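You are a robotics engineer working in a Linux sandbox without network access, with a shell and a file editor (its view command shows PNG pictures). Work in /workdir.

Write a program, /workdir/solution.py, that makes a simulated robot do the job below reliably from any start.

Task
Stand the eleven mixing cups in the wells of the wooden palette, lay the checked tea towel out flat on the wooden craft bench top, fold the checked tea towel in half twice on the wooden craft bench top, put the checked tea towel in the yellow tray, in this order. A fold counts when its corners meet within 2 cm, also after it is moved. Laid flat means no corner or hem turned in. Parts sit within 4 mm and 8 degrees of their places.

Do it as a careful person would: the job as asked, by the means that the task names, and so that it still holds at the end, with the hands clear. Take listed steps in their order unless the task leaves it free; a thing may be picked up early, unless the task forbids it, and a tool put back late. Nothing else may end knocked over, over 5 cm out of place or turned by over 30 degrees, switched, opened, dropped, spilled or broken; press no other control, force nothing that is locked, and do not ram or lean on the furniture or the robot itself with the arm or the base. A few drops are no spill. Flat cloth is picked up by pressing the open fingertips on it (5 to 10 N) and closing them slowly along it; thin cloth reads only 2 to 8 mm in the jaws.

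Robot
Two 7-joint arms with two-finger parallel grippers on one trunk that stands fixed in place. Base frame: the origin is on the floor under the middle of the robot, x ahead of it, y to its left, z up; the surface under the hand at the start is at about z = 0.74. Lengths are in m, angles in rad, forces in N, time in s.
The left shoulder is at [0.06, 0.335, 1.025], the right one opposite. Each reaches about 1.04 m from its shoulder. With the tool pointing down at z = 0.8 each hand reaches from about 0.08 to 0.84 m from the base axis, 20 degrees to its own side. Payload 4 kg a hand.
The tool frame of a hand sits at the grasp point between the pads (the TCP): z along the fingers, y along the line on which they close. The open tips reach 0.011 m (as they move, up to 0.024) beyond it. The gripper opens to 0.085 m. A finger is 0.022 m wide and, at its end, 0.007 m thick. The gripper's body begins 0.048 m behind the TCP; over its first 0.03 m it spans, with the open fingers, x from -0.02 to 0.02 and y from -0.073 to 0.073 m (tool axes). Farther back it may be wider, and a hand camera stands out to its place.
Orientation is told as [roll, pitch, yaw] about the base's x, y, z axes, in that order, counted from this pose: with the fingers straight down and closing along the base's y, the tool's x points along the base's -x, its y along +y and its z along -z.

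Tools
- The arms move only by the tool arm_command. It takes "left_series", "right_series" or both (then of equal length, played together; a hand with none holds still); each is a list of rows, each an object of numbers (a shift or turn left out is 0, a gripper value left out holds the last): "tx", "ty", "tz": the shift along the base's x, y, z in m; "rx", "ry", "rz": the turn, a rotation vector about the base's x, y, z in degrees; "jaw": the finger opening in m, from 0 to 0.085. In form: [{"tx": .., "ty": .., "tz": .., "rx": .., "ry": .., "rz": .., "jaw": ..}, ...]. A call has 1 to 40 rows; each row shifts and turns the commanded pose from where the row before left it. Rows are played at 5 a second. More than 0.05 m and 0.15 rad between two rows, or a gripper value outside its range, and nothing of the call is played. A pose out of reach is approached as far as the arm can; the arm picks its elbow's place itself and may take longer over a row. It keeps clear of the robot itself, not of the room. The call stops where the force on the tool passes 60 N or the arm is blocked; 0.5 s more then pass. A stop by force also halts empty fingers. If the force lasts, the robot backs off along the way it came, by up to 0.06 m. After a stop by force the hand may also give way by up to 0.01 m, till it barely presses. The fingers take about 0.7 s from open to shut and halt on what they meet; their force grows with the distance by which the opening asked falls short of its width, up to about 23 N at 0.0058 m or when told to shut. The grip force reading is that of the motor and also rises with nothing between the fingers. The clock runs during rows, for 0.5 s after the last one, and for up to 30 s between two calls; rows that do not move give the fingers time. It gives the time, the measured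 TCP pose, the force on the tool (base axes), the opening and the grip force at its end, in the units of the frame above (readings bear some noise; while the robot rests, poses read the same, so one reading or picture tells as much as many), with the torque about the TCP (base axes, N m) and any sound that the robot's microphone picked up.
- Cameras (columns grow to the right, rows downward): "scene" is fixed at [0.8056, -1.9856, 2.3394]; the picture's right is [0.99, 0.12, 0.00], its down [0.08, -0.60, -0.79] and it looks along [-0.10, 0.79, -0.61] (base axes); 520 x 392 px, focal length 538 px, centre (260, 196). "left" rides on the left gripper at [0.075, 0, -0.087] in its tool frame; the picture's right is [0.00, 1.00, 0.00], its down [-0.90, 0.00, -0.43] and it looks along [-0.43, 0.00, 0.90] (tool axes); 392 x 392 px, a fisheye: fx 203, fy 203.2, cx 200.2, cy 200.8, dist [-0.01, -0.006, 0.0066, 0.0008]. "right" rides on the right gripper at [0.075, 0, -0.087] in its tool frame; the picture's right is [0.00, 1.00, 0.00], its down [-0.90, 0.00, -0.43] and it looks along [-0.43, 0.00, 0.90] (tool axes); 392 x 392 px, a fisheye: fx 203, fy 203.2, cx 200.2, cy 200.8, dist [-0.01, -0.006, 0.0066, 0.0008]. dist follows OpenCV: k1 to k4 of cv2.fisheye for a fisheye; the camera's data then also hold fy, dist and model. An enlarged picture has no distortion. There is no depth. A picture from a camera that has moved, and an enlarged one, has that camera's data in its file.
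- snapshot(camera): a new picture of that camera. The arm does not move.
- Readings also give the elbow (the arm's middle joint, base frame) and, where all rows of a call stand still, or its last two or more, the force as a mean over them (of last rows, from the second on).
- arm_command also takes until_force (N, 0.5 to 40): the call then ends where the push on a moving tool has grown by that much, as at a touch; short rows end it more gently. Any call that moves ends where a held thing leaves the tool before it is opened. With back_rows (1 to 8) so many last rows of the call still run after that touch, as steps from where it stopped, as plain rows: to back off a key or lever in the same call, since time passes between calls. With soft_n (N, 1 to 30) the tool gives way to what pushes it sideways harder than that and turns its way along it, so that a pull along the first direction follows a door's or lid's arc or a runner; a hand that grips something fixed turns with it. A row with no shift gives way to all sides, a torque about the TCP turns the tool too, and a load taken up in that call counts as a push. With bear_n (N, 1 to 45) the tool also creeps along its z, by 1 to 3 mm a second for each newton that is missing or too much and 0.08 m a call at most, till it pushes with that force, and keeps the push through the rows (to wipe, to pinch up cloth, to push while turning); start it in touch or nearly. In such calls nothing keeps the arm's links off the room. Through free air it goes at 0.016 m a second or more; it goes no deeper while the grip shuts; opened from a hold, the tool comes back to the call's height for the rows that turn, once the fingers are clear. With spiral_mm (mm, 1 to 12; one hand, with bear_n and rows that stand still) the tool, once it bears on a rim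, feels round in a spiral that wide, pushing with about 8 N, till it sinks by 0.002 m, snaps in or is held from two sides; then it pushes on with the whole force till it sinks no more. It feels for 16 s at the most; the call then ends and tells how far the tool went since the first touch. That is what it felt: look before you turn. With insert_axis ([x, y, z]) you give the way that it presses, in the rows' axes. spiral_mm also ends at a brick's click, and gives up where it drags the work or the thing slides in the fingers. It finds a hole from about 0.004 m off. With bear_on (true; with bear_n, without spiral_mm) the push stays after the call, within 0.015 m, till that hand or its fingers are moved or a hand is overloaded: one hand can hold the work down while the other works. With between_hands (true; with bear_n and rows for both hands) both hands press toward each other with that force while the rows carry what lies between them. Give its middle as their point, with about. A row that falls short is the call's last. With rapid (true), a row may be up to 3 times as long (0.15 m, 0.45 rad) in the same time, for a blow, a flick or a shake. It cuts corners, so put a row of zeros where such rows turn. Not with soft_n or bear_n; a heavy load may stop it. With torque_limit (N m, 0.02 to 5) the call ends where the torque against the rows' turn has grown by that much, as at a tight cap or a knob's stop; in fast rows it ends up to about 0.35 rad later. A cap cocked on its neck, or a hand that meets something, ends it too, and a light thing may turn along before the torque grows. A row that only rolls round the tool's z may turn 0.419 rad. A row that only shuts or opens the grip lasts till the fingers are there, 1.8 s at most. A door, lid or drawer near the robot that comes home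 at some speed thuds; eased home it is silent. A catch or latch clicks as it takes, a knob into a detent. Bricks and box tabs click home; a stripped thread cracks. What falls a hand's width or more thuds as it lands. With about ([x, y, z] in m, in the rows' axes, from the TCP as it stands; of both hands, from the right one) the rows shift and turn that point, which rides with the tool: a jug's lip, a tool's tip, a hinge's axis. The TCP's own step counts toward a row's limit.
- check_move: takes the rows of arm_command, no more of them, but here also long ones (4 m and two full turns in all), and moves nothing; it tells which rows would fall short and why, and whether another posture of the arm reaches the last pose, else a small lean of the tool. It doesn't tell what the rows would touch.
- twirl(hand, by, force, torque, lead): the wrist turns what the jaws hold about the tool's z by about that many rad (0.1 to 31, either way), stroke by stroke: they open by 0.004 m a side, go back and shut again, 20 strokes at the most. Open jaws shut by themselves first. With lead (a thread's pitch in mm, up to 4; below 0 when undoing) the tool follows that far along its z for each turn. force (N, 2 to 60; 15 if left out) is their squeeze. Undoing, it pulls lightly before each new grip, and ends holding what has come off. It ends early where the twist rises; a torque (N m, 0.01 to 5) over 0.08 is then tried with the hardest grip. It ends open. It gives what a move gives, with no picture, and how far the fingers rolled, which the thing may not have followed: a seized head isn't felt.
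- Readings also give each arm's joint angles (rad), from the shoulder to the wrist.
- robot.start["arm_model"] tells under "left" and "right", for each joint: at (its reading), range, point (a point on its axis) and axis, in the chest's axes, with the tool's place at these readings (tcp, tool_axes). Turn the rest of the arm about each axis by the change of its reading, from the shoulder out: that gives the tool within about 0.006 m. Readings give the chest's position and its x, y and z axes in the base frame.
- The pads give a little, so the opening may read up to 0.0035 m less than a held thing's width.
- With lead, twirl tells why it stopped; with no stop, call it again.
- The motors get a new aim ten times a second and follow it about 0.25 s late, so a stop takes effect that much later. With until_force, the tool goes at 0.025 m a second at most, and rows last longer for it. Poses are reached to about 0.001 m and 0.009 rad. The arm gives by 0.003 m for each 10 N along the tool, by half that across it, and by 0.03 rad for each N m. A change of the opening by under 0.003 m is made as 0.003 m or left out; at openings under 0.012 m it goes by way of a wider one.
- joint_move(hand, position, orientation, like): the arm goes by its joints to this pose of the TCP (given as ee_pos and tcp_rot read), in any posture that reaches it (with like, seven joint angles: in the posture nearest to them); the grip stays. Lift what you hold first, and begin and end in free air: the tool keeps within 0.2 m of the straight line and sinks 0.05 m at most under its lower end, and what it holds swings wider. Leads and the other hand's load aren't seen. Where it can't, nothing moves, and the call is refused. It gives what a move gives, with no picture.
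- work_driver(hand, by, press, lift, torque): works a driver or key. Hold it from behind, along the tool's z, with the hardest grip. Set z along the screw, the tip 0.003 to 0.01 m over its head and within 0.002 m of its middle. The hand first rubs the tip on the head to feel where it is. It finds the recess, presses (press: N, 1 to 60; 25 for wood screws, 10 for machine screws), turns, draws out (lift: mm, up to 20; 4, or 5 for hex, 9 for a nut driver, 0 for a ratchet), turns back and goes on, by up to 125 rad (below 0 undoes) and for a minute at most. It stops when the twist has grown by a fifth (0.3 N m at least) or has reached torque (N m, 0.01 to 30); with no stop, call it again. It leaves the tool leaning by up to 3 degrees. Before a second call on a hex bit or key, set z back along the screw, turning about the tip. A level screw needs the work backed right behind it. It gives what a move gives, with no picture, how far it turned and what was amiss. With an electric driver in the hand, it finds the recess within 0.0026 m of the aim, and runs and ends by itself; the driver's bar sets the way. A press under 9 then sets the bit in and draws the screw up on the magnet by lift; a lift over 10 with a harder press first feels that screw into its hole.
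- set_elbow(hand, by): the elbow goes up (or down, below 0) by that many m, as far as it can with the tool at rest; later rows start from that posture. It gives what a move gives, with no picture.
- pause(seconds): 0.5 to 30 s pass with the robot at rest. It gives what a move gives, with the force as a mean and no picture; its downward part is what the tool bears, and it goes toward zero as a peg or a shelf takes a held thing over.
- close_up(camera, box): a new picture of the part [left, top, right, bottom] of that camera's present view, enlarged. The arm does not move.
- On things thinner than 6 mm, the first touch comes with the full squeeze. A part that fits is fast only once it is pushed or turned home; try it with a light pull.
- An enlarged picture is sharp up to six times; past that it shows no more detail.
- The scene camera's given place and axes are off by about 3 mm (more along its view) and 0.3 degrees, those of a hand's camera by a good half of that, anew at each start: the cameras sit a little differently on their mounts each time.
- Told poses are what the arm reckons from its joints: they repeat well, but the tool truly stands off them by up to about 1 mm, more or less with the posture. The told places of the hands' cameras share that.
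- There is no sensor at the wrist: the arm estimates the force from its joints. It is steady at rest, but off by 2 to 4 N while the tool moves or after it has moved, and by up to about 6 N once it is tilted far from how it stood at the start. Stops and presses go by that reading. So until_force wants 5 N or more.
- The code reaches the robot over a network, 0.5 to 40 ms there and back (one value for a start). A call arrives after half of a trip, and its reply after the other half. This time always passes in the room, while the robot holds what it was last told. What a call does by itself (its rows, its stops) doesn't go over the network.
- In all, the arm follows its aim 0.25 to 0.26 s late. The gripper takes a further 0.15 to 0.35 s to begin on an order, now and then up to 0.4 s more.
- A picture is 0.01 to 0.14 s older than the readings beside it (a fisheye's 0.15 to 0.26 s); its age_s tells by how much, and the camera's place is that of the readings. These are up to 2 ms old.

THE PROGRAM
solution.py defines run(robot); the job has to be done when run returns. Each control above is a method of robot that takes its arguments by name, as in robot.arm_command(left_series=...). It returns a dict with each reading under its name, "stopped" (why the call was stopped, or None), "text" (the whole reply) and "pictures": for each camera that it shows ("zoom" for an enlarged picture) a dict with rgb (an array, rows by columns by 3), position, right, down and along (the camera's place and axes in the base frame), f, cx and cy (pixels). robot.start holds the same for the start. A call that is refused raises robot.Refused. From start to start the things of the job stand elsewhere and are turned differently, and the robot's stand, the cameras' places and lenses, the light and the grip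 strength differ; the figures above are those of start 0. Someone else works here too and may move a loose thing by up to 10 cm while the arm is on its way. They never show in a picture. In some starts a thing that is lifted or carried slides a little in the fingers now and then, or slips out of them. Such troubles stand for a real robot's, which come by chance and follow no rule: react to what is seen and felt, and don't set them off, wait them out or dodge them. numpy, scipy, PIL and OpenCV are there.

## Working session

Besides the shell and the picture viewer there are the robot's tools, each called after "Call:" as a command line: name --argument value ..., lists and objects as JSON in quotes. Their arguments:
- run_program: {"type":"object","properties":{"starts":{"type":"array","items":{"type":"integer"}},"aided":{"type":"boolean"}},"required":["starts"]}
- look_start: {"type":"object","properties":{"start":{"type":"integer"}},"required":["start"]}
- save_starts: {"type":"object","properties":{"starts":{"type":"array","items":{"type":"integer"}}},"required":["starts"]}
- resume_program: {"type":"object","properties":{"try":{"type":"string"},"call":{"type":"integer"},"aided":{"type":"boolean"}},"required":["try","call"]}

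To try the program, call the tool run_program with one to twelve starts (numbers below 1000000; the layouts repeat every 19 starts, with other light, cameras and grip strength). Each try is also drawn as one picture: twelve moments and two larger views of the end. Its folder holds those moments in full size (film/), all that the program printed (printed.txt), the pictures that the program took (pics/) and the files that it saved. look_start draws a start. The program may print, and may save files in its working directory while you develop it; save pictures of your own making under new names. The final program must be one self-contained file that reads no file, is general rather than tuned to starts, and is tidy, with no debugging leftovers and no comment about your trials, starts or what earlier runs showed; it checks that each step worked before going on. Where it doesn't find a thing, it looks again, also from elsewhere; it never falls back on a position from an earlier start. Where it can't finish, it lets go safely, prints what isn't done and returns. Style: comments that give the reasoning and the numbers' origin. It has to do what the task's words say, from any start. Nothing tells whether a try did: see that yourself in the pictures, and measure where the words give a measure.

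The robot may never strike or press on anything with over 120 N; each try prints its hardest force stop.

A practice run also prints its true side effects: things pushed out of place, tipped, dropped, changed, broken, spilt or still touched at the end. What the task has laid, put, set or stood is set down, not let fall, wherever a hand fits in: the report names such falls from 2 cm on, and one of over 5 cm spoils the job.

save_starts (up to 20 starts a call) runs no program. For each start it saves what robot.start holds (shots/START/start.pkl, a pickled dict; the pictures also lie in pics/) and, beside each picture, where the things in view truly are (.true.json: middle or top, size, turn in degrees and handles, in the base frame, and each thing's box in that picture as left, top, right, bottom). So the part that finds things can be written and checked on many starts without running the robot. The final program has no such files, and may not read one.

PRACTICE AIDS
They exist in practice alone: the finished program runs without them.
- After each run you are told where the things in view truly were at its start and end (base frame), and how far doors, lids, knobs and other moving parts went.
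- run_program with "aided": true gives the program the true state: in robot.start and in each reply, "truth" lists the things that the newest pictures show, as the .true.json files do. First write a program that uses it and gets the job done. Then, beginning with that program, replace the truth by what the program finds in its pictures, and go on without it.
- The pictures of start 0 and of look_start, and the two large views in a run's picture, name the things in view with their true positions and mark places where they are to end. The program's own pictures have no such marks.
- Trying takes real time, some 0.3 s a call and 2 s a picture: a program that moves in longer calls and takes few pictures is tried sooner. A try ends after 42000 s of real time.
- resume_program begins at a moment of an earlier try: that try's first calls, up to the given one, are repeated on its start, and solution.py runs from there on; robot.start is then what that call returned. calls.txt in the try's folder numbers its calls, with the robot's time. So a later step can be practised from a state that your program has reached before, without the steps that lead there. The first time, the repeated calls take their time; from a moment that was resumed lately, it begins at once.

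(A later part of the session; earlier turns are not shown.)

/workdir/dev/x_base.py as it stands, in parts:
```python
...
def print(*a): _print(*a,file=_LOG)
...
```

```bash
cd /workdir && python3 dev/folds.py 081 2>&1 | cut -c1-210
```

```text
715  398 -90  hang L( -2   4  0) R(-31   3 -8) | low-top L(-18   7  0) R( -5   1 -13) 
715 833 no strip []
715  876 90 s hang L(-41  12 -8) R(-21   7  3) | low-top L( -2  18 -22) R( -7   1  0) longer 2.7 shorter 0.9 skew 13.3
          packet  934 gap  30 est 13.3  1st(-11   5 27) 2nd(-16   1  2) 4th( -6   4 -1)  [0.0033, 0.0021] 
          tray    979 gap  27 est 13.1  1st(-13  12 20) 2nd(-16   1  1) 4th( -4   5 -2)  
716  515 -90  hang L(  9  -2  4) R(  2  -9 -2) | low-top L( 14  -7 -4) R( 12 -10  4) longer -0.2 shorter 1.8 skew 1.1
          packet  574 gap  18 est 13.8  1st( 14  -9  7) 2nd( 17   1  4) 4th( 12  -9  5)  [0.0029, 0.0026] ['  !! check_move  left hand would fall short: row 5 (row 5: t', 'TROUBLE the corners of the folded towe
          tray    619 gap  26 est 25.4  1st( 10  -5  4) 2nd( 19  17  4) 4th(  7  -3  2)  
716  829 -90  hang L(-17 -11  2) R( -8 -13  6) | low-top L( -8  -7 -3) R(-21 -15 -10) longer 0.4 shorter 4.7 skew -2.6
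          packet  887 gap  41 est 21.5  1st(  2  20  8) 2nd(  0  -5  6) 4th(-21 -11 -5)  [0.0032, 0.0026] 
716 1141 89 s hang L(-13   0 -3) R(-13   0 -1) | low-top L( -4   2  0) R(-12   1 -11) longer 2.5 shorter -1.5 skew -2.1
          packet 1200 gap  45 est 60.4  1st(-17   6 20) 2nd(-30 -26 -9) 4th(-10   1 -12)  [0.0029, 0.0019] 
717  410 -4 s hang L(-10   6 -1) R( -3   7 -3) | low-top L(-10   5 -4) R( -7   6 -1) longer -1.9 shorter 0.7 skew 4.9
          packet  468 gap  23 est 23.6  1st( 10  19  8) 2nd(  7  13  5) 4th( -5   5 -1)  [0.0023, 0.0019] 
718  373 -90  hang L( -6  14 -3) R( -8  10  3) | low-top L( -5   9  0) R(-11   9 -1) longer -0.2 shorter 4.3 skew 8.9
          packet  431 gap  55 est 50.9  1st(-41 -36 -4) 2nd(-31 -19  2) 4th( -8   5 -3)  [0.0024, 0.0032] ['  !! check_move  left hand would fall short: row 3, 5 (row 3', 'TROUBLE the corners of the folded towe
718  741 90 s hang L(-50  -4 -1) R(-22  -3 -1) | low-top L(-17  -3 -8) R( -8  -5 -9) longer 0.4 shorter -0.2 skew 7.4
          packet  800 gap  13 est 11.5  1st( -7   2  7) 2nd( -8  -4 -1) 4th( -9  -2 -5)  [0.0024, 0.002] 
          tray    845 gap  36 est 28.8  1st(  6  31 11) 2nd( -7  -1  0) 4th( -7   2 -4)  
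718 1012 89 s hang L(-29  -7 -5) R(-41  -1 -6) | low-top L( -5   4 -7) R( -7  -2 -9) longer 0.3 shorter 0.2 skew -1.8
          packet 1072 gap  15 est 39.7  1st( -6  -1 12) 2nd( -4 -10  3) 4th( -7   0 -3)  [0.0027, 0.002] ['  !! check_move  left hand would fall short: row 3, 5 (row 3', 'TROUBLE the corners of the folded towel
719  374 -90  hang L( -4  16 -1) R( -2  17  0) | low-top L( -7  16 -2) R( -2  14 -6) longer -0.2 shorter -0.5 skew 13.0
          packet  432 gap  15 est 16.8  1st(  5  14  3) 2nd(  5  14  1) 4th( -2  12 -2)  [0.0024, 0.0021] 
          tray    476 gap  15 est 12.9  1st( 10  11  1) 2nd(  3   2  1) 4th( -1  10 -2)  
719 857 no strip []
719  914 -89  hang L( -7   9 -3) R(-18   5  0) | low-top L( -9   6  0) R(-10   4 -5) longer -0.4 shorter 1.3 skew 8.6
          packet  972 gap  14 est 16.1  1st( -7   4  3) 2nd(-10  -5  6) 4th( -8   4 -5)  [0.0024, 0.0021] 
          tray   1017 gap  19 est 15.2  1st(  2  15 -3) 2nd( -2   1  5) 4th( -9  -1 -4)  
719 1200 -90  hang L( -6   1 -2) R( -8   4 -5) | low-top L( -9   1 -1) R( -4   3 -2) longer 0.0 shorter 1.4 skew -1.6
          packet 1258 gap  15 est  9.0  1st(  4   6 11) 2nd(  1  -1  7) 4th( -4   1 -1)  [0.0024, 0.0021] 
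          tray   1303 gap  19 est 18.4  1st(  4   3 11) 2nd(  4   1  7) 4th( -7 -10  3)  
720  341 1 sh hang L(  0 -10 -3) R( 16 -14 -1) | low-top L( 15 -10  0) R(  7 -13  0) longer 0.1 shorter 1.3 skew 9.5
          packet  399 gap  17 est 12.8  1st( 10 -13  3) 2nd(  4 -11  5) 4th(  7 -10  1)  [0.0029, 0.0024] 
          tray    444 gap  10 est  8.0  1st(  8  -6  3) 2nd(  5  -3  5) 4th(  5  -6  1)  
720  629 -89  hang L( -9   3 -1) R(  1   9 -2) | low-top L(-14   7 -4) R(-12   4 -1) longer -0.6 shorter 1.8 skew 3.8
          packet  687 gap  13 est 12.4  1st(-10   4  6) 2nd(  1  -1  2) 4th(-11   3  0)  [0.0029, 0.0024] 
          tray    732 gap  33 est 29.1  1st( 11  31  2) 2nd(  2   0  1) 4th( -8   4 -2)  
720 1062 -90  hang L(-26   7 -5) R( -3  13  6) | low-top L( -8   9 -16) R(-18  13 -7) longer 0.9 shorter 0.8 skew 4.2
          packet 1121 gap  27 est 11.2  1st(  4   9 10) 2nd(  5   2  0) 4th(-18  16  0)  [0.0031, 0.0024] 
          tray   1166 gap  34 est 34.8  1st( 17  29  2) 2nd( 14  21 -6) 4th(-15  18 -4)  
721  367 -90  hang L(-63  34 -13) R( -2   6  1) | low-top L(  1  25 -3) R(-10  -4 -2) longer -0.1 shorter -0.4 skew -0.1
          packet  426 gap  32 est 24.7  1st( 15  17  5) 2nd(  8  19  1) 4th( -9  -3 -1)  [0.0024, 0.0021] 
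721 597 no strip []
721  654 -89  hang L(-25  -2 -5) R(-21   5 -7) | low-top L( -8   3 -4) R( -9  -1 -6) longer 0.3 shorter 1.2 skew 2.7
          packet  712 gap  18 est 14.4  1st(  9   4  5) 2nd(  0  -3  2) 4th( -8   0 -1)  [0.0024, 0.0021] 
          tray    757 gap  25 est 22.0  1st( 14  15  1) 2nd(  1   0  1) 4th( -7   1 -2)  
722 380 no strip ['TROUBLE the towel is not in sight']
722 400 no strip ['TROUBLE the towel is not in sight']
722 420 no strip ['TROUBLE the towel is not in sight']
722 440 no strip ['TROUBLE the towel is not in sight']
722 460 no strip ['TROUBLE the towel is not in sight']
722 480 no strip ['TROUBLE the towel is not in sight']
722 500 no strip ['TROUBLE the towel is not in sight']
722 520 no strip ['TROUBLE the towel is not in sight']
722 541 no strip ['TROUBLE the towel is not in sight']
722 561 no strip ['TROUBLE the towel is not in sight']
722 1095 no strip ['TROUBLE the towel is not in sight']
722 1520 no strip ['TROUBLE the towel is not in sight']
723  366 -90  hang L(-24  -9  2) R(-10  -5 -2) | low-top L( -8   1 -1) R( -9  -7 -1) longer 0.5 shorter 0.3 skew -4.9
          packet  425 gap  18 est 15.6  1st(  7   1  6) 2nd(  3 -12 -1) 4th( -8  -6 -1)  [0.0026, 0.0026] 
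          tray    470 gap  18 est 16.1  1st( -3  11  8) 2nd(  1  -6  3) 4th( -6  -4 -1)  
723  613 -89  hang L(-13   2  0) R( -3  -1  0) | low-top L( -9   3 -4) R( -8  -3 -2) longer 1.4 shorter -0.3 skew 4.2
          packet  672 gap   8 est 11.5  1st( -1   2  4) 2nd(  1  -5  1) 4th( -6  -2 -1)  [0.0029, 0.0019] 
          tray    717 gap  16 est 16.6  1st(  2   8  5) 2nd(  0  -8  3) 4th( -1   6 -2)  
723 871 no strip []
723  926 -90  hang L(-13   4 -4) R( -2   1  0) | low-top L( -6   6 -5) R( -9  -4  1) longer -0.1 shorter -1.6 skew 6.1
          packet  987 gap  16 est 12.9  1st(  5   0  8) 2nd(  0  -6  4) 4th( -8  -3  0)  [0.0026, 0.0026] ['  !! check_move  left hand would fall short: row 3, 5 (row 3', '  !! check_move  left hand would fall 
          tray   1032 gap  24 est 20.9  1st(  7  17  7) 2nd(  3  -2  4) 4th( -6  -2  0)  
723 1222 -90  hang L(-29  11 -9) R(-16  -1 -3) | low-top L( -4  11 -10) R( -7   0 -3) longer 0.6 shorter -0.3 skew 1.1
          packet 1280 gap  18 est 12.9  1st(  3  11 10) 2nd( -4   5  2) 4th( -7   0  0)  [0.0029, 0.0026] 
          tray   1324 gap  32 est 33.5  1st(  9  29  6) 2nd(  3  19  2) 4th( -7   2 -1)  
724 331 no strip ['  !! arm_command stopped in row 18 (left hand): the held thi']
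724  655 -90  hang L(-22  12 -11) R(-44  16 -1) | low-top L(  1  12 -7) R(-16  19 -2) longer -1.1 shorter 1.3 skew 0.5
          packet  714 gap  28 est 17.6  1st( 11  10  2) 2nd(  3   5 -1) 4th(-16  18 -1)  [0.0029, 0.0023] 
          tray    759 gap  26 est 21.9  1st( 10  19  4) 2nd(  2   2  0) 4th( -4  -2  0)  
725  366 90 s hang L( -9   4 -4) R(-39  -3 -8) | low-top L(-17  10  0) R( -4   0 -15) longer -0.9 shorter 5.7 skew 2.6
          packet  425 gap  17 est 16.1  1st(  4   7  7) 2nd( -4  -1  1) 4th( -5   1 -6)  [0.0031, 0.0025] 
          tray    470 gap  27 est 22.7  1st( 10  19  5) 2nd(  0   2  1) 4th( -5   0 -6)  
725  729 -90  hang L(-27  -1 -7) R( -2  -4 -9) | low-top L( -8   4 -11) R( -5  -3  0) longer 0.4 shorter -0.3 skew 0.1
          packet  787 gap 102 est 189.7  1st(-60 -37  8) 2nd(-79 -62 18) 4th( -1  -4 -1)  [0.0025, 0.0019] 
725  936 -90  hang L(-22  -3  0) R( -6   1 -5) | low-top L( -8   4 -13) R( -4  -2  0) longer -0.2 shorter 0.1 skew -3.5
          packet  994 gap  26 est 15.7  1st( 10  12 17) 2nd(  7  -2  5) 4th( -6   0  0)  [0.0025, 0.0025] 
          tray   1038 gap  32 est 21.4  1st( 12  23 17) 2nd(  6  -2  7) 4th( -3   0  0)  
725 1170 -90  hang L(-76   0 -17) R(-25  -1 -1) | low-top L(-17   7 -8) R(-17  -3  1) longer 0.7 shorter 5.6 skew 4.3
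          packet 1228 gap  21 est 15.0  1st(-11   8 16) 2nd(-12   4  3) 4th(-17  -2  1)  [0.0025, 0.0031] 
          tray   1273 gap  29 est 32.7  1st(  1  21  7) 2nd( -3  15  3) 4th(-18   1 -2)  
726  365 -89  hang L(-14   7 -2) R( -5   6 -6) | low-top L(-10  10 -2) R(  0   4 -1) longer -0.9 shorter 1.1 skew 8.8
          packet  424 gap  11 est  8.6  1st(  7   6  6) 2nd(  4   1  2) 4th(  0   4 -1)  [0.0027, 0.0025] 
          tray    469 gap  35 est 33.5  1st( 24  26  2) 2nd(  5   0  2) 4th(  1   1 -1)  
726  649 1 sh hang L(-34 -11 -8) R(-43 -18 -2) | low-top L( -8  -8  0) R(-21 -11 -8) longer -1.3 shorter 9.4 skew -1.9
          packet  706 gap  29 est 21.4  1st( -4  12  2) 2nd( -4  -7 -1) 4th(-22  -9 -5)  [0.0027, 0.002] 
726 1161 -90  hang L(-44 -18  7) R(-68   6 12) | low-top L(-27 -23  0) R(-71   8 -8) longer -1.0 shorter 8.2 skew 4.6
          packet 1221 gap  78 est 29.1  1st( -6  39 12) 2nd( -1   6 -2) 4th(-77  11 -6)  [0.0027, 0.002] ['  !! check_move  left hand would fall short: row 3, 5 (row 3', 'TROUBLE the corners of the folded towel
```

```bash
cd /workdir && for s in 715 716 717 718 719 720 721 722 723 724 725 726; do echo "--- $s"; grep -E "== fold 1|TIPS|below|NO PLAN|CUPS|JOB END|END budget|CRASH" runs/081_start$s/log.txt | cut -c1-120; done
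```

```text
--- 715
[242 301s 440r] CUPS 11 True 0.0014 [0.769] 0
[398 514s 1334r] == fold 1 -90 shear -1.4 twist 9
[410 528s 1346r]   TIPS [ 5.3 -2.2  2.   0.8] [10, 0, 0, 2]
[410 528s 1346r]   below {1: 0.007570900822369879, -1: 0.004187840609608017}
[833 1186s 3874r] == fold 1 0 shear 8.9 twist -4
[845 1202s 3890r]   TIPS [12.7  2.6  7.6  1.6] [17, 9, 10, 0]
[845 1202s 3890r]   below {1: 0.006007825256350769, -1: 0.011109914117339054}
[845 1202s 3890r] == NO PLAN
[876 1245s 4021r] == fold 1 90 shear 6.9 twist -2
[888 1258s 4035r]   TIPS [ 6.8  4.3  0.2 13.7] [7, 11, 0, 16]
[888 1258s 4035r]   below {1: 0.006570956072667403, -1: 0.013496681539219912}
[1020 1431s 4576r] CUPS 11 True 0.0014 [0.769] 0
[1020 1431s 4576r] JOB END
--- 716
[267 310s 449r] CUPS 11 True 0.0014 [0.769] 0
[515 706s 2119r] == fold 1 -90 shear 0.5 twist 6
[527 722s 2133r]   TIPS [ 2.2 -0.7 -1.4 -0.6] [3, 0, 0, 0]
[527 722s 2133r]   below {1: 0.00358638637525391, -1: 0.0008149711635056412}
[829 1193s 4133r] == fold 1 -90 shear 3.9 twist 2
[841 1205s 4146r]   TIPS [5.8 1.9 0.9 3.2] [8, 1, 6, 5]
[841 1205s 4146r]   below {1: 0.0022531081147562494, -1: 0.004853616786945454}
[1141 1667s 5873r] == fold 1 89 shear -12.9 twist 24
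[1153 1683s 5889r]   TIPS [7.  1.6 4.4 2.6] [9, 0, 9, 4]
[1153 1683s 5889r]   below {1: 0.005418068499462172, -1: 0.0028331111577578286}
[1474 2074s 6808r] CUPS 11 True 0.0014 [0.769] 0
[1474 2074s 6808r] JOB END
--- 717
[257 297s 436r] CUPS 11 True 0.0014 [0.769] 0
[410 522s 1475r] == fold 1 -4 shear 15.9 twist -13
[422 537s 1490r]   TIPS [-2.2  2.  -1.7  3. ] [0, 0, 0, 8]
[422 537s 1490r]   below {1: 0.004225238422284401, -1: 0.005216246469489639}
[1558 2020s 6522r] END budget
--- 718
[217 266s 388r] CUPS 11 True 0.0014 [0.769] 0
[373 481s 1238r] == fold 1 -90 shear 2.2 twist 4
[385 496s 1252r]   TIPS [-3.4  0.5  1.8 -2.8] [0, 0, 0, 0]
[385 496s 1252r]   below {1: 0.003917034367115171, -1: 0.005257100967042305}
[741 1049s 3307r] == fold 1 90 shear -5.1 twist 14
[753 1065s 3322r]   TIPS [2.  1.3 5.1 1. ] [7, 1, 6, 1]
[753 1065s 3322r]   below {1: 0.004020460114597198, -1: 0.0009094067025665115}
[1012 1477s 4811r] == fold 1 89 shear -2.9 twist 11
[1024 1492s 4826r]   TIPS [1.7 3.3 5.9 3.6] [5, 4, 8, 6]
[1024 1492s 4826r]   below {1: 0.001570770918502462, -1: 0.004185371258520058}
[1257 1898s 6608r] END budget
--- 719
[268 314s 471r] CUPS 11 True 0.0014 [0.769] 0
[374 460s 1059r] == fold 1 -90 shear -9.9 twist 20
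[386 472s 1074r]   TIPS [ 2.7 -0.5 -2.2  1.2] [4, 0, 0, 0]
[386 472s 1074r]   below {1: 0.0034512523680009996, -1: 0.004970253079307104}
[517 642s 1554r] CUPS 11 True 0.0014 [0.769] 0
[517 642s 1554r] JOB END
[857 1155s 3431r] == fold 1 1 shear 7.5 twist -2
[869 1170s 3444r]   TIPS [-0.8 -3.5 -0.7  4.9] [0, 0, 0, 6]
[869 1170s 3444r]   below {1: 0.008415558940960794, -1: 0.0028116743809010634}
[869 1170s 3444r] == NO PLAN
[914 1223s 3620r] == fold 1 -89 shear 7.5 twist -2
[926 1238s 3634r]   TIPS [-0.2 -0.6  3.4  0.3] [0, 0, 7, 0]
[926 1238s 3634r]   below {1: 0.00041552173298585026, -1: 0.0040140512478241755}
[1200 1636s 5067r] == fold 1 -90 shear 2.3 twist 4
[1212 1650s 5080r]   TIPS [-0.2 -2.4  0.7  1.4] [0, 0, 5, 0]
[1212 1650s 5080r]   below {1: 0.003753541353373762, -1: 0.0022077882365732554}
--- 720
[219 266s 388r] CUPS 11 True 0.0022 [0.769] 0
[341 446s 1182r] == fold 1 1 shear -1.6 twist 9
[353 462s 1197r]   TIPS [-3.3 -0.4  2.5 -4. ] [0, 0, 0, 0]
[353 462s 1197r]   below {1: 0.006530135706043593, -1: 0.0007002049801074182}
[485 634s 1688r] CUPS 11 True 0.0022 [0.769] 0
[485 634s 1688r] JOB END
[629 854s 2550r] == fold 1 -89 shear -4.2 twist 13
[641 868s 2564r]   TIPS [-3.8  3.5  0.2 -2.4] [0, 2, 0, 0]
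[641 868s 2564r]   below {1: 0.004001801327405739, -1: 0.007224107165218249}
[1062 1532s 5187r] == fold 1 -90 shear 3.3 twist 3
[1074 1546s 5201r]   TIPS [ 0.5  5.5  4.6 -1.8] [6, 5, 7, 0]
[1074 1546s 5201r]   below {1: 0.0064223314751030115, -1: 0.007340893461142637}
[1306 1927s 6672r] END budget
--- 721
[228 285s 432r] CUPS 11 True 0.0014 [0.769] 0
[367 472s 1243r] == fold 1 -90 shear 0.2 twist 7
[379 486s 1257r]   TIPS [ 0.8 -1.8 -0.7  0.5] [0, 0, 0, 0]
[379 486s 1257r]   below {1: 0.002278542139658078, -1: 0.0026364477515665465}
[597 842s 2681r] == fold 1 1 shear -4.3 twist 13
[609 858s 2697r]   TIPS [ 6.3  0.1 -0.7  9.5] [8, 1, 0, 12]
[609 858s 2697r]   below {1: 0.010183144799946942, -1: 0.0007912482164979837}
[609 858s 2697r] == NO PLAN
[654 914s 2875r] == fold 1 -89 shear 3.2 twist 3
[666 929s 2890r]   TIPS [ 1.3 -0.4  4.9  2.2] [1, 0, 8, 4]
[666 929s 2890r]   below {1: 0.001710189595102712, -1: 0.00534654808891586}
[1169 1781s 6755r] END budget
--- 722
[242 309s 436r] CUPS 11 True 0.001 [0.769] 0
[380 500s 1238r] == fold 1 -89 shear -3.8 twist 12
[400 522s 1262r] == fold 1 -89 shear -3.9 twist 12
[420 545s 1284r] == fold 1 -89 shear -3.7 twist 12
[440 569s 1309r] == fold 1 -89 shear -3.7 twist 12
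[460 594s 1337r] == fold 1 -89 shear -3.8 twist 12
[480 617s 1362r] == fold 1 -89 shear -3.5 twist 12
[500 640s 1388r] == fold 1 -89 shear -3.6 twist 12
[520 663s 1411r] == fold 1 -89 shear -3.9 twist 12
[541 689s 1440r] == fold 1 -89 shear -3.7 twist 12
[561 713s 1466r] == fold 1 -89 shear -3.5 twist 12
[604 758s 1523r] CUPS 11 True 0.001 [0.769] 0
[604 758s 1523r] JOB END
[1095 1369s 3380r] == fold 1 89 shear -1.6 twist 9
[1520 1902s 4985r] == fold 1 89 shear -0.1 twist 7
[1919 2403s 6579r] END budget
--- 723
[245 312s 442r] CUPS 11 True 0.0014 [0.769] 0
[366 486s 1192r] == fold 1 -90 shear 4.6 twist 1
[378 501s 1206r]   TIPS [ 0.2 -0.7  1.1  3.8] [0, 0, 2, 3]
[378 501s 1206r]   below {1: 0.004488504041820595, -1: 0.0009487365798877632}
[511 674s 1716r] CUPS 11 True 0.0014 [0.769] 0
[511 674s 1716r] JOB END
[613 828s 2275r] == fold 1 -89 shear -10.1 twist 21
[625 842s 2287r]   TIPS [ 0.5  4.9 -1.1  2.1] [0, 6, 0, 0]
[625 842s 2287r]   below {1: 0.006019537465879241, -1: 0.003240145652075495}
[871 1203s 3575r] == fold 1 -1 shear -6.6 twist 16
[883 1219s 3588r]   TIPS [ 4.2 -3.5  1.3  1.6] [4, 0, 3, 0]
[883 1219s 3588r]   below {1: 0.0077814268891313485, -1: 0.004849421523512667}
[883 1219s 3588r] == NO PLAN
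[926 1272s 3743r] == fold 1 -90 shear -6.1 twist 15
[938 1287s 3758r]   TIPS [-1.4 -2.4 -0.7  6.2] [0, 2, 0, 5]
[938 1287s 3758r]   below {1: 0.0010174299128772597, -1: 0.008632915065692477}
[1222 1713s 5378r] == fold 1 -90 shear 25.9 twist -24
[1234 1729s 5429r]   TIPS [ 0.9  6.2 -0.7  1.2] [0, 11, 0, 0]
[1234 1729s 5429r]   below {1: 0.0018929307325558278, -1: 0.0068639959533831904}
[1430 2043s 6567r] END budget
--- 724
[210 248s 362r] CUPS 11 True 0.001 [0.769] 0
[331 415s 1106r] == fold 1 -90 shear -9.9 twist 20
[343 430s 1119r]   TIPS [ 4.6 -1.7 -0.6  1. ] [7, 0, 0, 2]
[343 430s 1119r]   below {1: 0.0026725812968123805, -1: 0.006318561766757933}
[655 927s 3053r] == fold 1 -90 shear 13.4 twist -10
[667 941s 3066r]   TIPS [ 1.7  5.5 -1.6 11.2] [0, 10, 1, 14]
[667 941s 3066r]   below {1: 0.012802393212028886, -1: 0.007109462942189366}
[1168 1789s 6590r] END budget
--- 725
[217 262s 390r] CUPS 11 True 0.0014 [0.769] 0
[366 478s 1306r] == fold 1 90 shear -3.5 twist 12
[378 492s 1320r]   TIPS [7.5 0.2 0.1 5. ] [13, 0, 0, 7]
[378 492s 1320r]   below {1: 0.004856739603689026, -1: 0.007428167419007635}
[729 1011s 3199r] == fold 1 -90 shear -7.6 twist 17
[741 1024s 3214r]   TIPS [-0.9  6.9  1.7  0.8] [0, 8, 5, 4]
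[741 1024s 3214r]   below {1: 0.0025730233063490852, -1: 0.00776189768866167}
[936 1326s 4280r] == fold 1 -90 shear 1.2 twist 6
[948 1341s 4295r]   TIPS [0.1 5.6 2.9 1.5] [0, 7, 9, 5]
[948 1341s 4295r]   below {1: 0.00557228910567636, -1: 0.0028932901033422473}
[1170 1689s 5665r] == fold 1 -90 shear 14.3 twist -11
[1182 1704s 5681r]   TIPS [ 1.2  1.2 -1.4  6.6] [1, 0, 0, 12]
[1182 1704s 5681r]   below {1: 0.0026337259308121725, -1: 0.008050551596194324}
[1361 1978s 6667r] END budget
--- 726
[228 278s 412r] CUPS 11 True 0.001 [0.769] 0
[365 475s 1267r] == fold 1 -89 shear -2.4 twist 10
[377 489s 1281r]   TIPS [ 1.1  0.9 -0.1 -1.7] [0, 0, 0, 0]
[377 489s 1281r]   below {1: 0.001611026602871141, -1: 0.0027916309720210026}
[649 907s 2937r] == fold 1 1 shear -3.4 twist 12
[661 923s 2953r]   TIPS [ 0.3  4.5 -0.1  1.5] [2, 8, 0, 4]
[661 923s 2953r]   below {1: 0.004569292618280162, -1: 0.0015991154646982982}
[1161 1616s 5294r] == fold 1 -90 shear -0.5 twist 8
[1173 1631s 5310r]   TIPS [ 3.7  4.4  7.  -0.9] [17, 7, 11, 1]
[1173 1631s 5310r]   below {1: 0.007911018102649433, -1: 0.005324725933231723}
[1371 1950s 6508r] END budget
```

```bash
cd /workdir && for s in 715 716 717 718 719 720 721 722 723 724 725 726; do d=runs/081_start$s; echo $s $(stat -c '%y' $d/log.txt | cut -c12-19) $(ls -tr --time-style=full-iso -l $d | sed -n 2p | awk '{print substr($7,1,8), $9}') $(tail -1 $d/log.txt | cut -c1-40); done; for s in 703 708 714; do d=runs/074_start$s; echo $s $(stat -c '%y' $d/log.txt | cut -c12-19) $(tail -1 $d/log.txt | cut -c1-40); done; ls -ld --time-style=full-iso runs/07[3-9]* runs/080* | awk '{print $7,$9}' | cut -c1-8,19- | head -30
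```

```text
715 06:03:27 00:00:00 film.png [1020 1431s 4576r] JOB END
716 06:40:13 00:00:00 film.png [1474 2074s 6808r] JOB END
717 06:35:27 00:00:00 film.png [1558 2020s 6522r] END budget
718 06:36:52 00:00:00 film.png [1257 1898s 6608r] END budget
719 06:21:05 00:00:00 film.png [1326 1814s 5661r] layers [[2.0, 2.0],
720 06:37:56 00:00:00 film.png [1306 1927s 6672r] END budget
721 06:39:46 00:00:00 film.png [1169 1781s 6755r] END budget
722 06:36:50 00:00:00 film.png [1919 2403s 6579r] END budget
723 06:36:11 00:00:00 film.png [1430 2043s 6567r] END budget
724 06:37:00 00:00:00 film.png [1168 1789s 6590r] END budget
725 06:38:19 00:00:00 film.png [1361 1978s 6667r] END budget
726 06:35:40 00:00:00 film.png [1371 1950s 6508r] END budget
703 01:01:14 [1073 1621s 6517r] END budget
708 01:05:31 [1040 1545s 6795r] END budget
714 01:01:13 [1077 1652s 6518r] END budget
23:00:43 runs/073_start614
01:02:17 runs/074_start703
01:04:06 runs/074_start704
01:03:46 runs/074_start705
01:01:20 runs/074_start706
00:40:24 runs/074_start707
01:06:25 runs/074_start708
01:07:16 runs/074_start709
00:31:15 runs/074_start710
00:49:04 runs/074_start711
01:05:20 runs/074_start712
01:06:37 runs/074_start713
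01:02:19 runs/074_start714
03:32:02 runs/075_start708
03:41:18 runs/076_start708
03:52:28 runs/077_start708
04:00:56 runs/078_start708
04:11:20 runs/079_start708
04:37:55 runs/080_start708
```

```bash
cd /workdir && python3 dev/t_carry.py 081 074 2>&1 | cut -c1-260; grep -H "VARIANT" runs/081_start*/log.txt | sed 's/runs.081_start//; s/.log.txt//' | awk '{printf "%s %s; ", $1, $NF}'
```

```text
715 [957 (  5   1   4) | (  5   1   4) (  8   2   3) (  1   1  15) ( 12   1   5) ( 12   1   5) | y3    0 ['3, 0', '183, -10']['0.0093', '0.0039'] top ['0.769']
716 [597 ( 10   0   9) | ( 10   0   9) ( 16   0  10) ( 19   0   5) ( 21  -1   4) ( 20  -2   3) | y3    0 ['3, 0', '183, -10']['0.0029', '0.0032'] top ['0.761']
718 [823 (  2  -4  -2) | (  2  -5  -2) ( 13  -4  -2) ( 22   0   8) ( 32  -1   1) ( 31  -1   2) | y3    0 ['1, 0', '181, -10']['0.004', '0.0024'] top ['0.766']
719 [455 ( 14  14  12) | ( 14  14  12) ( 13   8  11) (  4   3   7) ( 12   3  11) ( 11   2  10) | y3   -1 ['-1, 0', '179, -10']['0.0105', '0.0032'] top ['0.76']
719 [995 (  4  -5   4) | (  4  -6   4) ( 16  -2   4) (  6   3  -3) ( 15   2  -1) ( 15   1  -1) | y3    1 ['3, 0', '183, -10']['0.0046', '0.0077'] top ['0.764']
719 [1281 (  6  -1   1) | (  7   0   2) (  8   1   2) (  5  -1  -6) (  2   0 -11) (  3   1 -10) | y3   -1 ['0, 0', '180, -10']['0.0073', '0.0105'] top ['0.759']
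720 [422 ( -1  -3  10) | ( -1  -3  10) (  5  -3  10) (  2   0   3) (  3   0   6) (  3   0   6) | y3    2 ['4, 0', '184, -10']['0.0108', '0.0101'] top ['0.764']
720 [710 (  4  -1   3) | (  5   0   4) ( 13  -1   4) ( 20   0   5) ( 31   0   4) ( 31   0   4) | y3    0 ['2, 0', '182, -10']['0.0041', '0.0029'] top ['0.762']
720 [1144 (  9   2  16) | (  9   2  16) (  9   2  16) ( 19  15  15) ( 30  21  17) ( 29  21  18) | y3   -3 ['3, 0', '183, -10']['0.0089', '0.0115'] top ['0.76']
721 [735 (  4  -3   0) | (  4  -4   0) ( 13  -3   1) (  9  -1   3) ( 16   0   1) ( 15   0   1) | y3    1 ['-3, 0', '177, -10']['0.0036', '0.0045'] top ['0.765']
723 [448 (  1 -12  -6) | (  2 -11  -5) (  9 -10  -5) (  9  -3  -2) ( 11  -5  -4) ( 11  -6  -4) | y3    0 ['2, 0', '182, -10']['0.0064', '0.007'] top ['0.763']
723 [695 (  2  -5  -2) | (  3  -4  -1) (  6  -5  -2) (  8  -6   5) (  8  -8   6) (  8  -8   6) | y3   -1 ['1, 0', '181, -10']['0.0096', '0.0064'] top ['0.766']
723 [1010 (  0  -6  -3) | (  0  -7  -3) ( 13  -7  -4) ( 11   1  -1) ( 17  -1  -2) ( 17  -2  -2) | y3    0 ['4, 0', '184, -10']['0.0038', '0.0045'] top ['0.765']
723 [1303 ( 11   5   0) | ( 10   5   0) ( 32  15   0) ( 24  16  -1) ( 30  19   2) ( 29  19   2) | y3   -2 ['-3, 0', '177, -10']['0.0048', '0.0016'] top ['0.762']
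724 [737 ( 10   5  18) | ( 10   5  18) ( 17   5  18) ( 11   4  13) ( 20   3  -1) ( 19   2  -2) | y3    0 ['2, 0', '182, -10']['0.0039', '0.0109'] top ['0.762']
725 [448 (  7  -1   1) | (  7  -1   1) ( 14   0   2) ( 15   3   6) ( 19   2   0) ( 19   2   0) | y3    0 ['5, 0', '185, -10']['0.0056', '0.0037'] top ['0.769']
725 [1017 ( 12  -2   0) | ( 12  -2   0) ( 25  -4  -1) ( 12  -7   0) ( 23  -2   0) ( 23  -2   0) | y3   -1 ['-4, 0', '176, -10']['0.0028', '0.0037'] top ['0.759']
725 [1251 (  8   4  -2) | (  7   3  -2) ( 16  11  -1) ( 14   7   0) ( 21  16   2) ( 21  15   1) | y3    1 ['2, 0', '182, -10']['0.0043', '0.0112'] top ['0.768']
726 [447 (  6   1   4) | (  6   1   4) ( 15   1   4) ( 17  -1   2) ( 26   0   2) ( 26   0   1) | y3    1 ['2, 0', '182, -10']['0.0047', '0.0112'] top ['0.753']
703 [417 ( -4 -13  -6) | ( -4 -14  -7) (  3 -11  -6) (  3  -1  -1) (  8  -7   1) (  8  -7   1) | y3    0 ['-2, 0', '178, -10']['0.006', '0.0048'] top ['0.763']
704 [763 (-10 -10  -2) | (-10 -10  -2) ( -2  -8  -2) (  3  -8  -2) (  0  -9  -2) (  0  -8  -1) | y3   -1 ['3, 0', '183, -10']['0.0077', '0.0112'] top ['0.761']
705 [523 ( -9 -11   5) | ( -9 -11   5) (  4 -10   5) ( -1  -9   1) ( -1  -7   3) ( -1  -6   4) | y3    0 ['0, 0', '180, -10']['0.0044', '0.0088'] top ['0.761']
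706 [1084 (  1   1  20) | (  1   1  20) (  5   1  20) (  3  -4  23) (  9   1   5) (  9   1   5) | y3    0 ['0, 0', '180, -10']['0.0099', '0.0068'] top ['0.759']
707 [494 (  5   0   1) | (  5   1   2) ( 28  23   1) | y3  -15 ['-2, 0', '178, -10'] top ['0.759']
710 [938 ( -1  -4   9) | ( -2  -5   9) ( -1  -4   9) (-10  -6   2) ( -1  -3   8) ( -1  -3   7) | y3    1 ['3, 0', '183, -10']['0.004', '0.0025'] top ['0.767']
711 [923 ( -6 -19  -9) | ( -6 -19  -9) (  2 -17 -11) (  3 -14 -11) (  4 -13  -7) (  4 -13  -6) | y3    0 ['2, 0', '182, -10']['0.0044', '0.003'] top ['0.762']
713 [463 (  3   6  12) | (  3   7  13) ( 14  11  12) ( 13  12   2) ( 14  15   4) ( 13  15   4) | y3   -1 ['2, 0', '182, -10']['0.0076', '0.0128'] top ['0.761']
713 [744 ( -6  -6   9) | ( -6  -6   9) (  1  -2   9) (  1   2   4) (  2   2   3) (  2   2   3) | y3    0 ['1, 0', '181, -10']['0.0108', '0.0112'] top ['0.762']
713 [1167 ( -4 -10   5) | ( -4 -10   5) ( 12  -9   6) (  8  -3   0) ( 18  -3   3) ( 16  -4   2) | y3    0 ['3, 0', '183, -10']['0.0064', '0.01'] top ['0.762']
714 [480 ( -9 -13   0) | (-10 -14   0) ( -1 -14   0) (  7  -4   4) (  8  -7   0) (  8  -7   0) | y3    0 ['3, 0', '183, -10']['0.0115', '0.0112'] top ['0.769']
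715:[957 0.0; 716:[597 0.0; 718:[823 0.008; 719:[455 0.008; 719:[995 0.008; 719:[1281 0.0; 720:[422 0.008; 720:[710 0.0; 720:[1144 0.008; 721:[735 0.008; 723:[448 0.008; 723:[695 0.0; 723:[1010 0.008; 723:[1303 0.0; 724:[737 0.0; 725:[448 0.0; 725:[1017 0.008; 725:[1251 0.0; 726:[447 0.0; 
```

```bash
cd /workdir; cat dev/pics.py; ls runs/081_start718 | grep -E "^v" | awk -F_ '{n=$NF; sub(".jpg","",n); if ((n>=400&&n<=432)||(n>=815&&n<=846)) printf "%s ", $0}'
```

```text
# python3 dev/pics.py RUN scale start:call[-call] ...   -> view/m.jpg
import sys,glob,re,os
run,scale=sys.argv[1:3]; F=[]
for a in sys.argv[3:]:
    s,c=a.split(':'); lo,hi=(list(map(int,c.split('-')))*2)[:2]
    F+=[f for f in sorted(glob.glob(f'/workdir/runs/{run}_start{s}/v*.jpg')) if lo<=int(re.findall(r'_(\d+)\.jpg',f)[0])<=hi]
os.system(f'python3 /workdir/dev/flow.py {scale} '+' '.join(F))
v056_towel_402.jpg v057_lift_409.jpg v058_in_412.jpg v059_end_415.jpg v060_shut_418.jpg v061_over_420.jpg v062_towel_431.jpg v091_towel_823.jpg v092_in_827.jpg v093_shut_831.jpg v094_over_833.jpg v095_towel_845.jpg 
```

```bash
cd /workdir && python3 dev/pics.py 081 0.5 718:823-846 720:710-733 720:422-445 726:447-470 && python3 -c "
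from PIL import Image; print(Image.open('/workdir/view/m.jpg').size)"
```

```text
(396, 1732, 3)
(1732, 396)
```

```bash
cd /workdir && cat dev/flow.py; python3 dev/pics.py 081 0.9 718:823-846 720:710-733 720:422-445 726:447-470
```

```text
# flow montage: python3 dev/flow.py scale files... (keeps metric scale; a '/' argument starts a new row)
import sys,cv2,numpy as np,os
def flow(items,out='/workdir/view/m.jpg',W=1900):
    rows=[[]]
    for it in items:
        if it is None: rows.append([]); continue
        if sum(i.shape[1]+2 for i in rows[-1])+it.shape[1]>W: rows.append([])
        rows[-1].append(it)
    rows=[r for r in rows if r]; M=np.zeros((sum(max(i.shape[0] for i in r)+2 for r in rows),max(sum(i.shape[1]+2 for i in r) for r in rows),3),np.uint8); y=0
    for r in rows:
        x=0
        for i in r: M[y:y+i.shape[0],x:x+i.shape[1]]=i; x+=i.shape[1]+2
        y+=max(i.shape[0] for i in r)+2
    cv2.imwrite(out,M,[cv2.IMWRITE_JPEG_QUALITY,90]); print(M.shape)
if __name__=='__main__':
    k=float(sys.argv[1]); items=[]
    for f in sys.argv[2:]:
        if f=='/': items.append(None); continue
        i=cv2.imread(f)
        if i is None: continue
        i=cv2.resize(i,None,fx=k,fy=k,interpolation=cv2.INTER_AREA); s=f.split('start')[-1].split('/')[0]+':'+os.path.basename(f)[:-4].split('_')[-1]
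        for c,t in(((0,0,0),3),((0,255,0),1)): cv2.putText(i,s,(2,12),0,0.45,c,t)
        items.append(i)
    flow(items)
(1420, 1814, 3)
```

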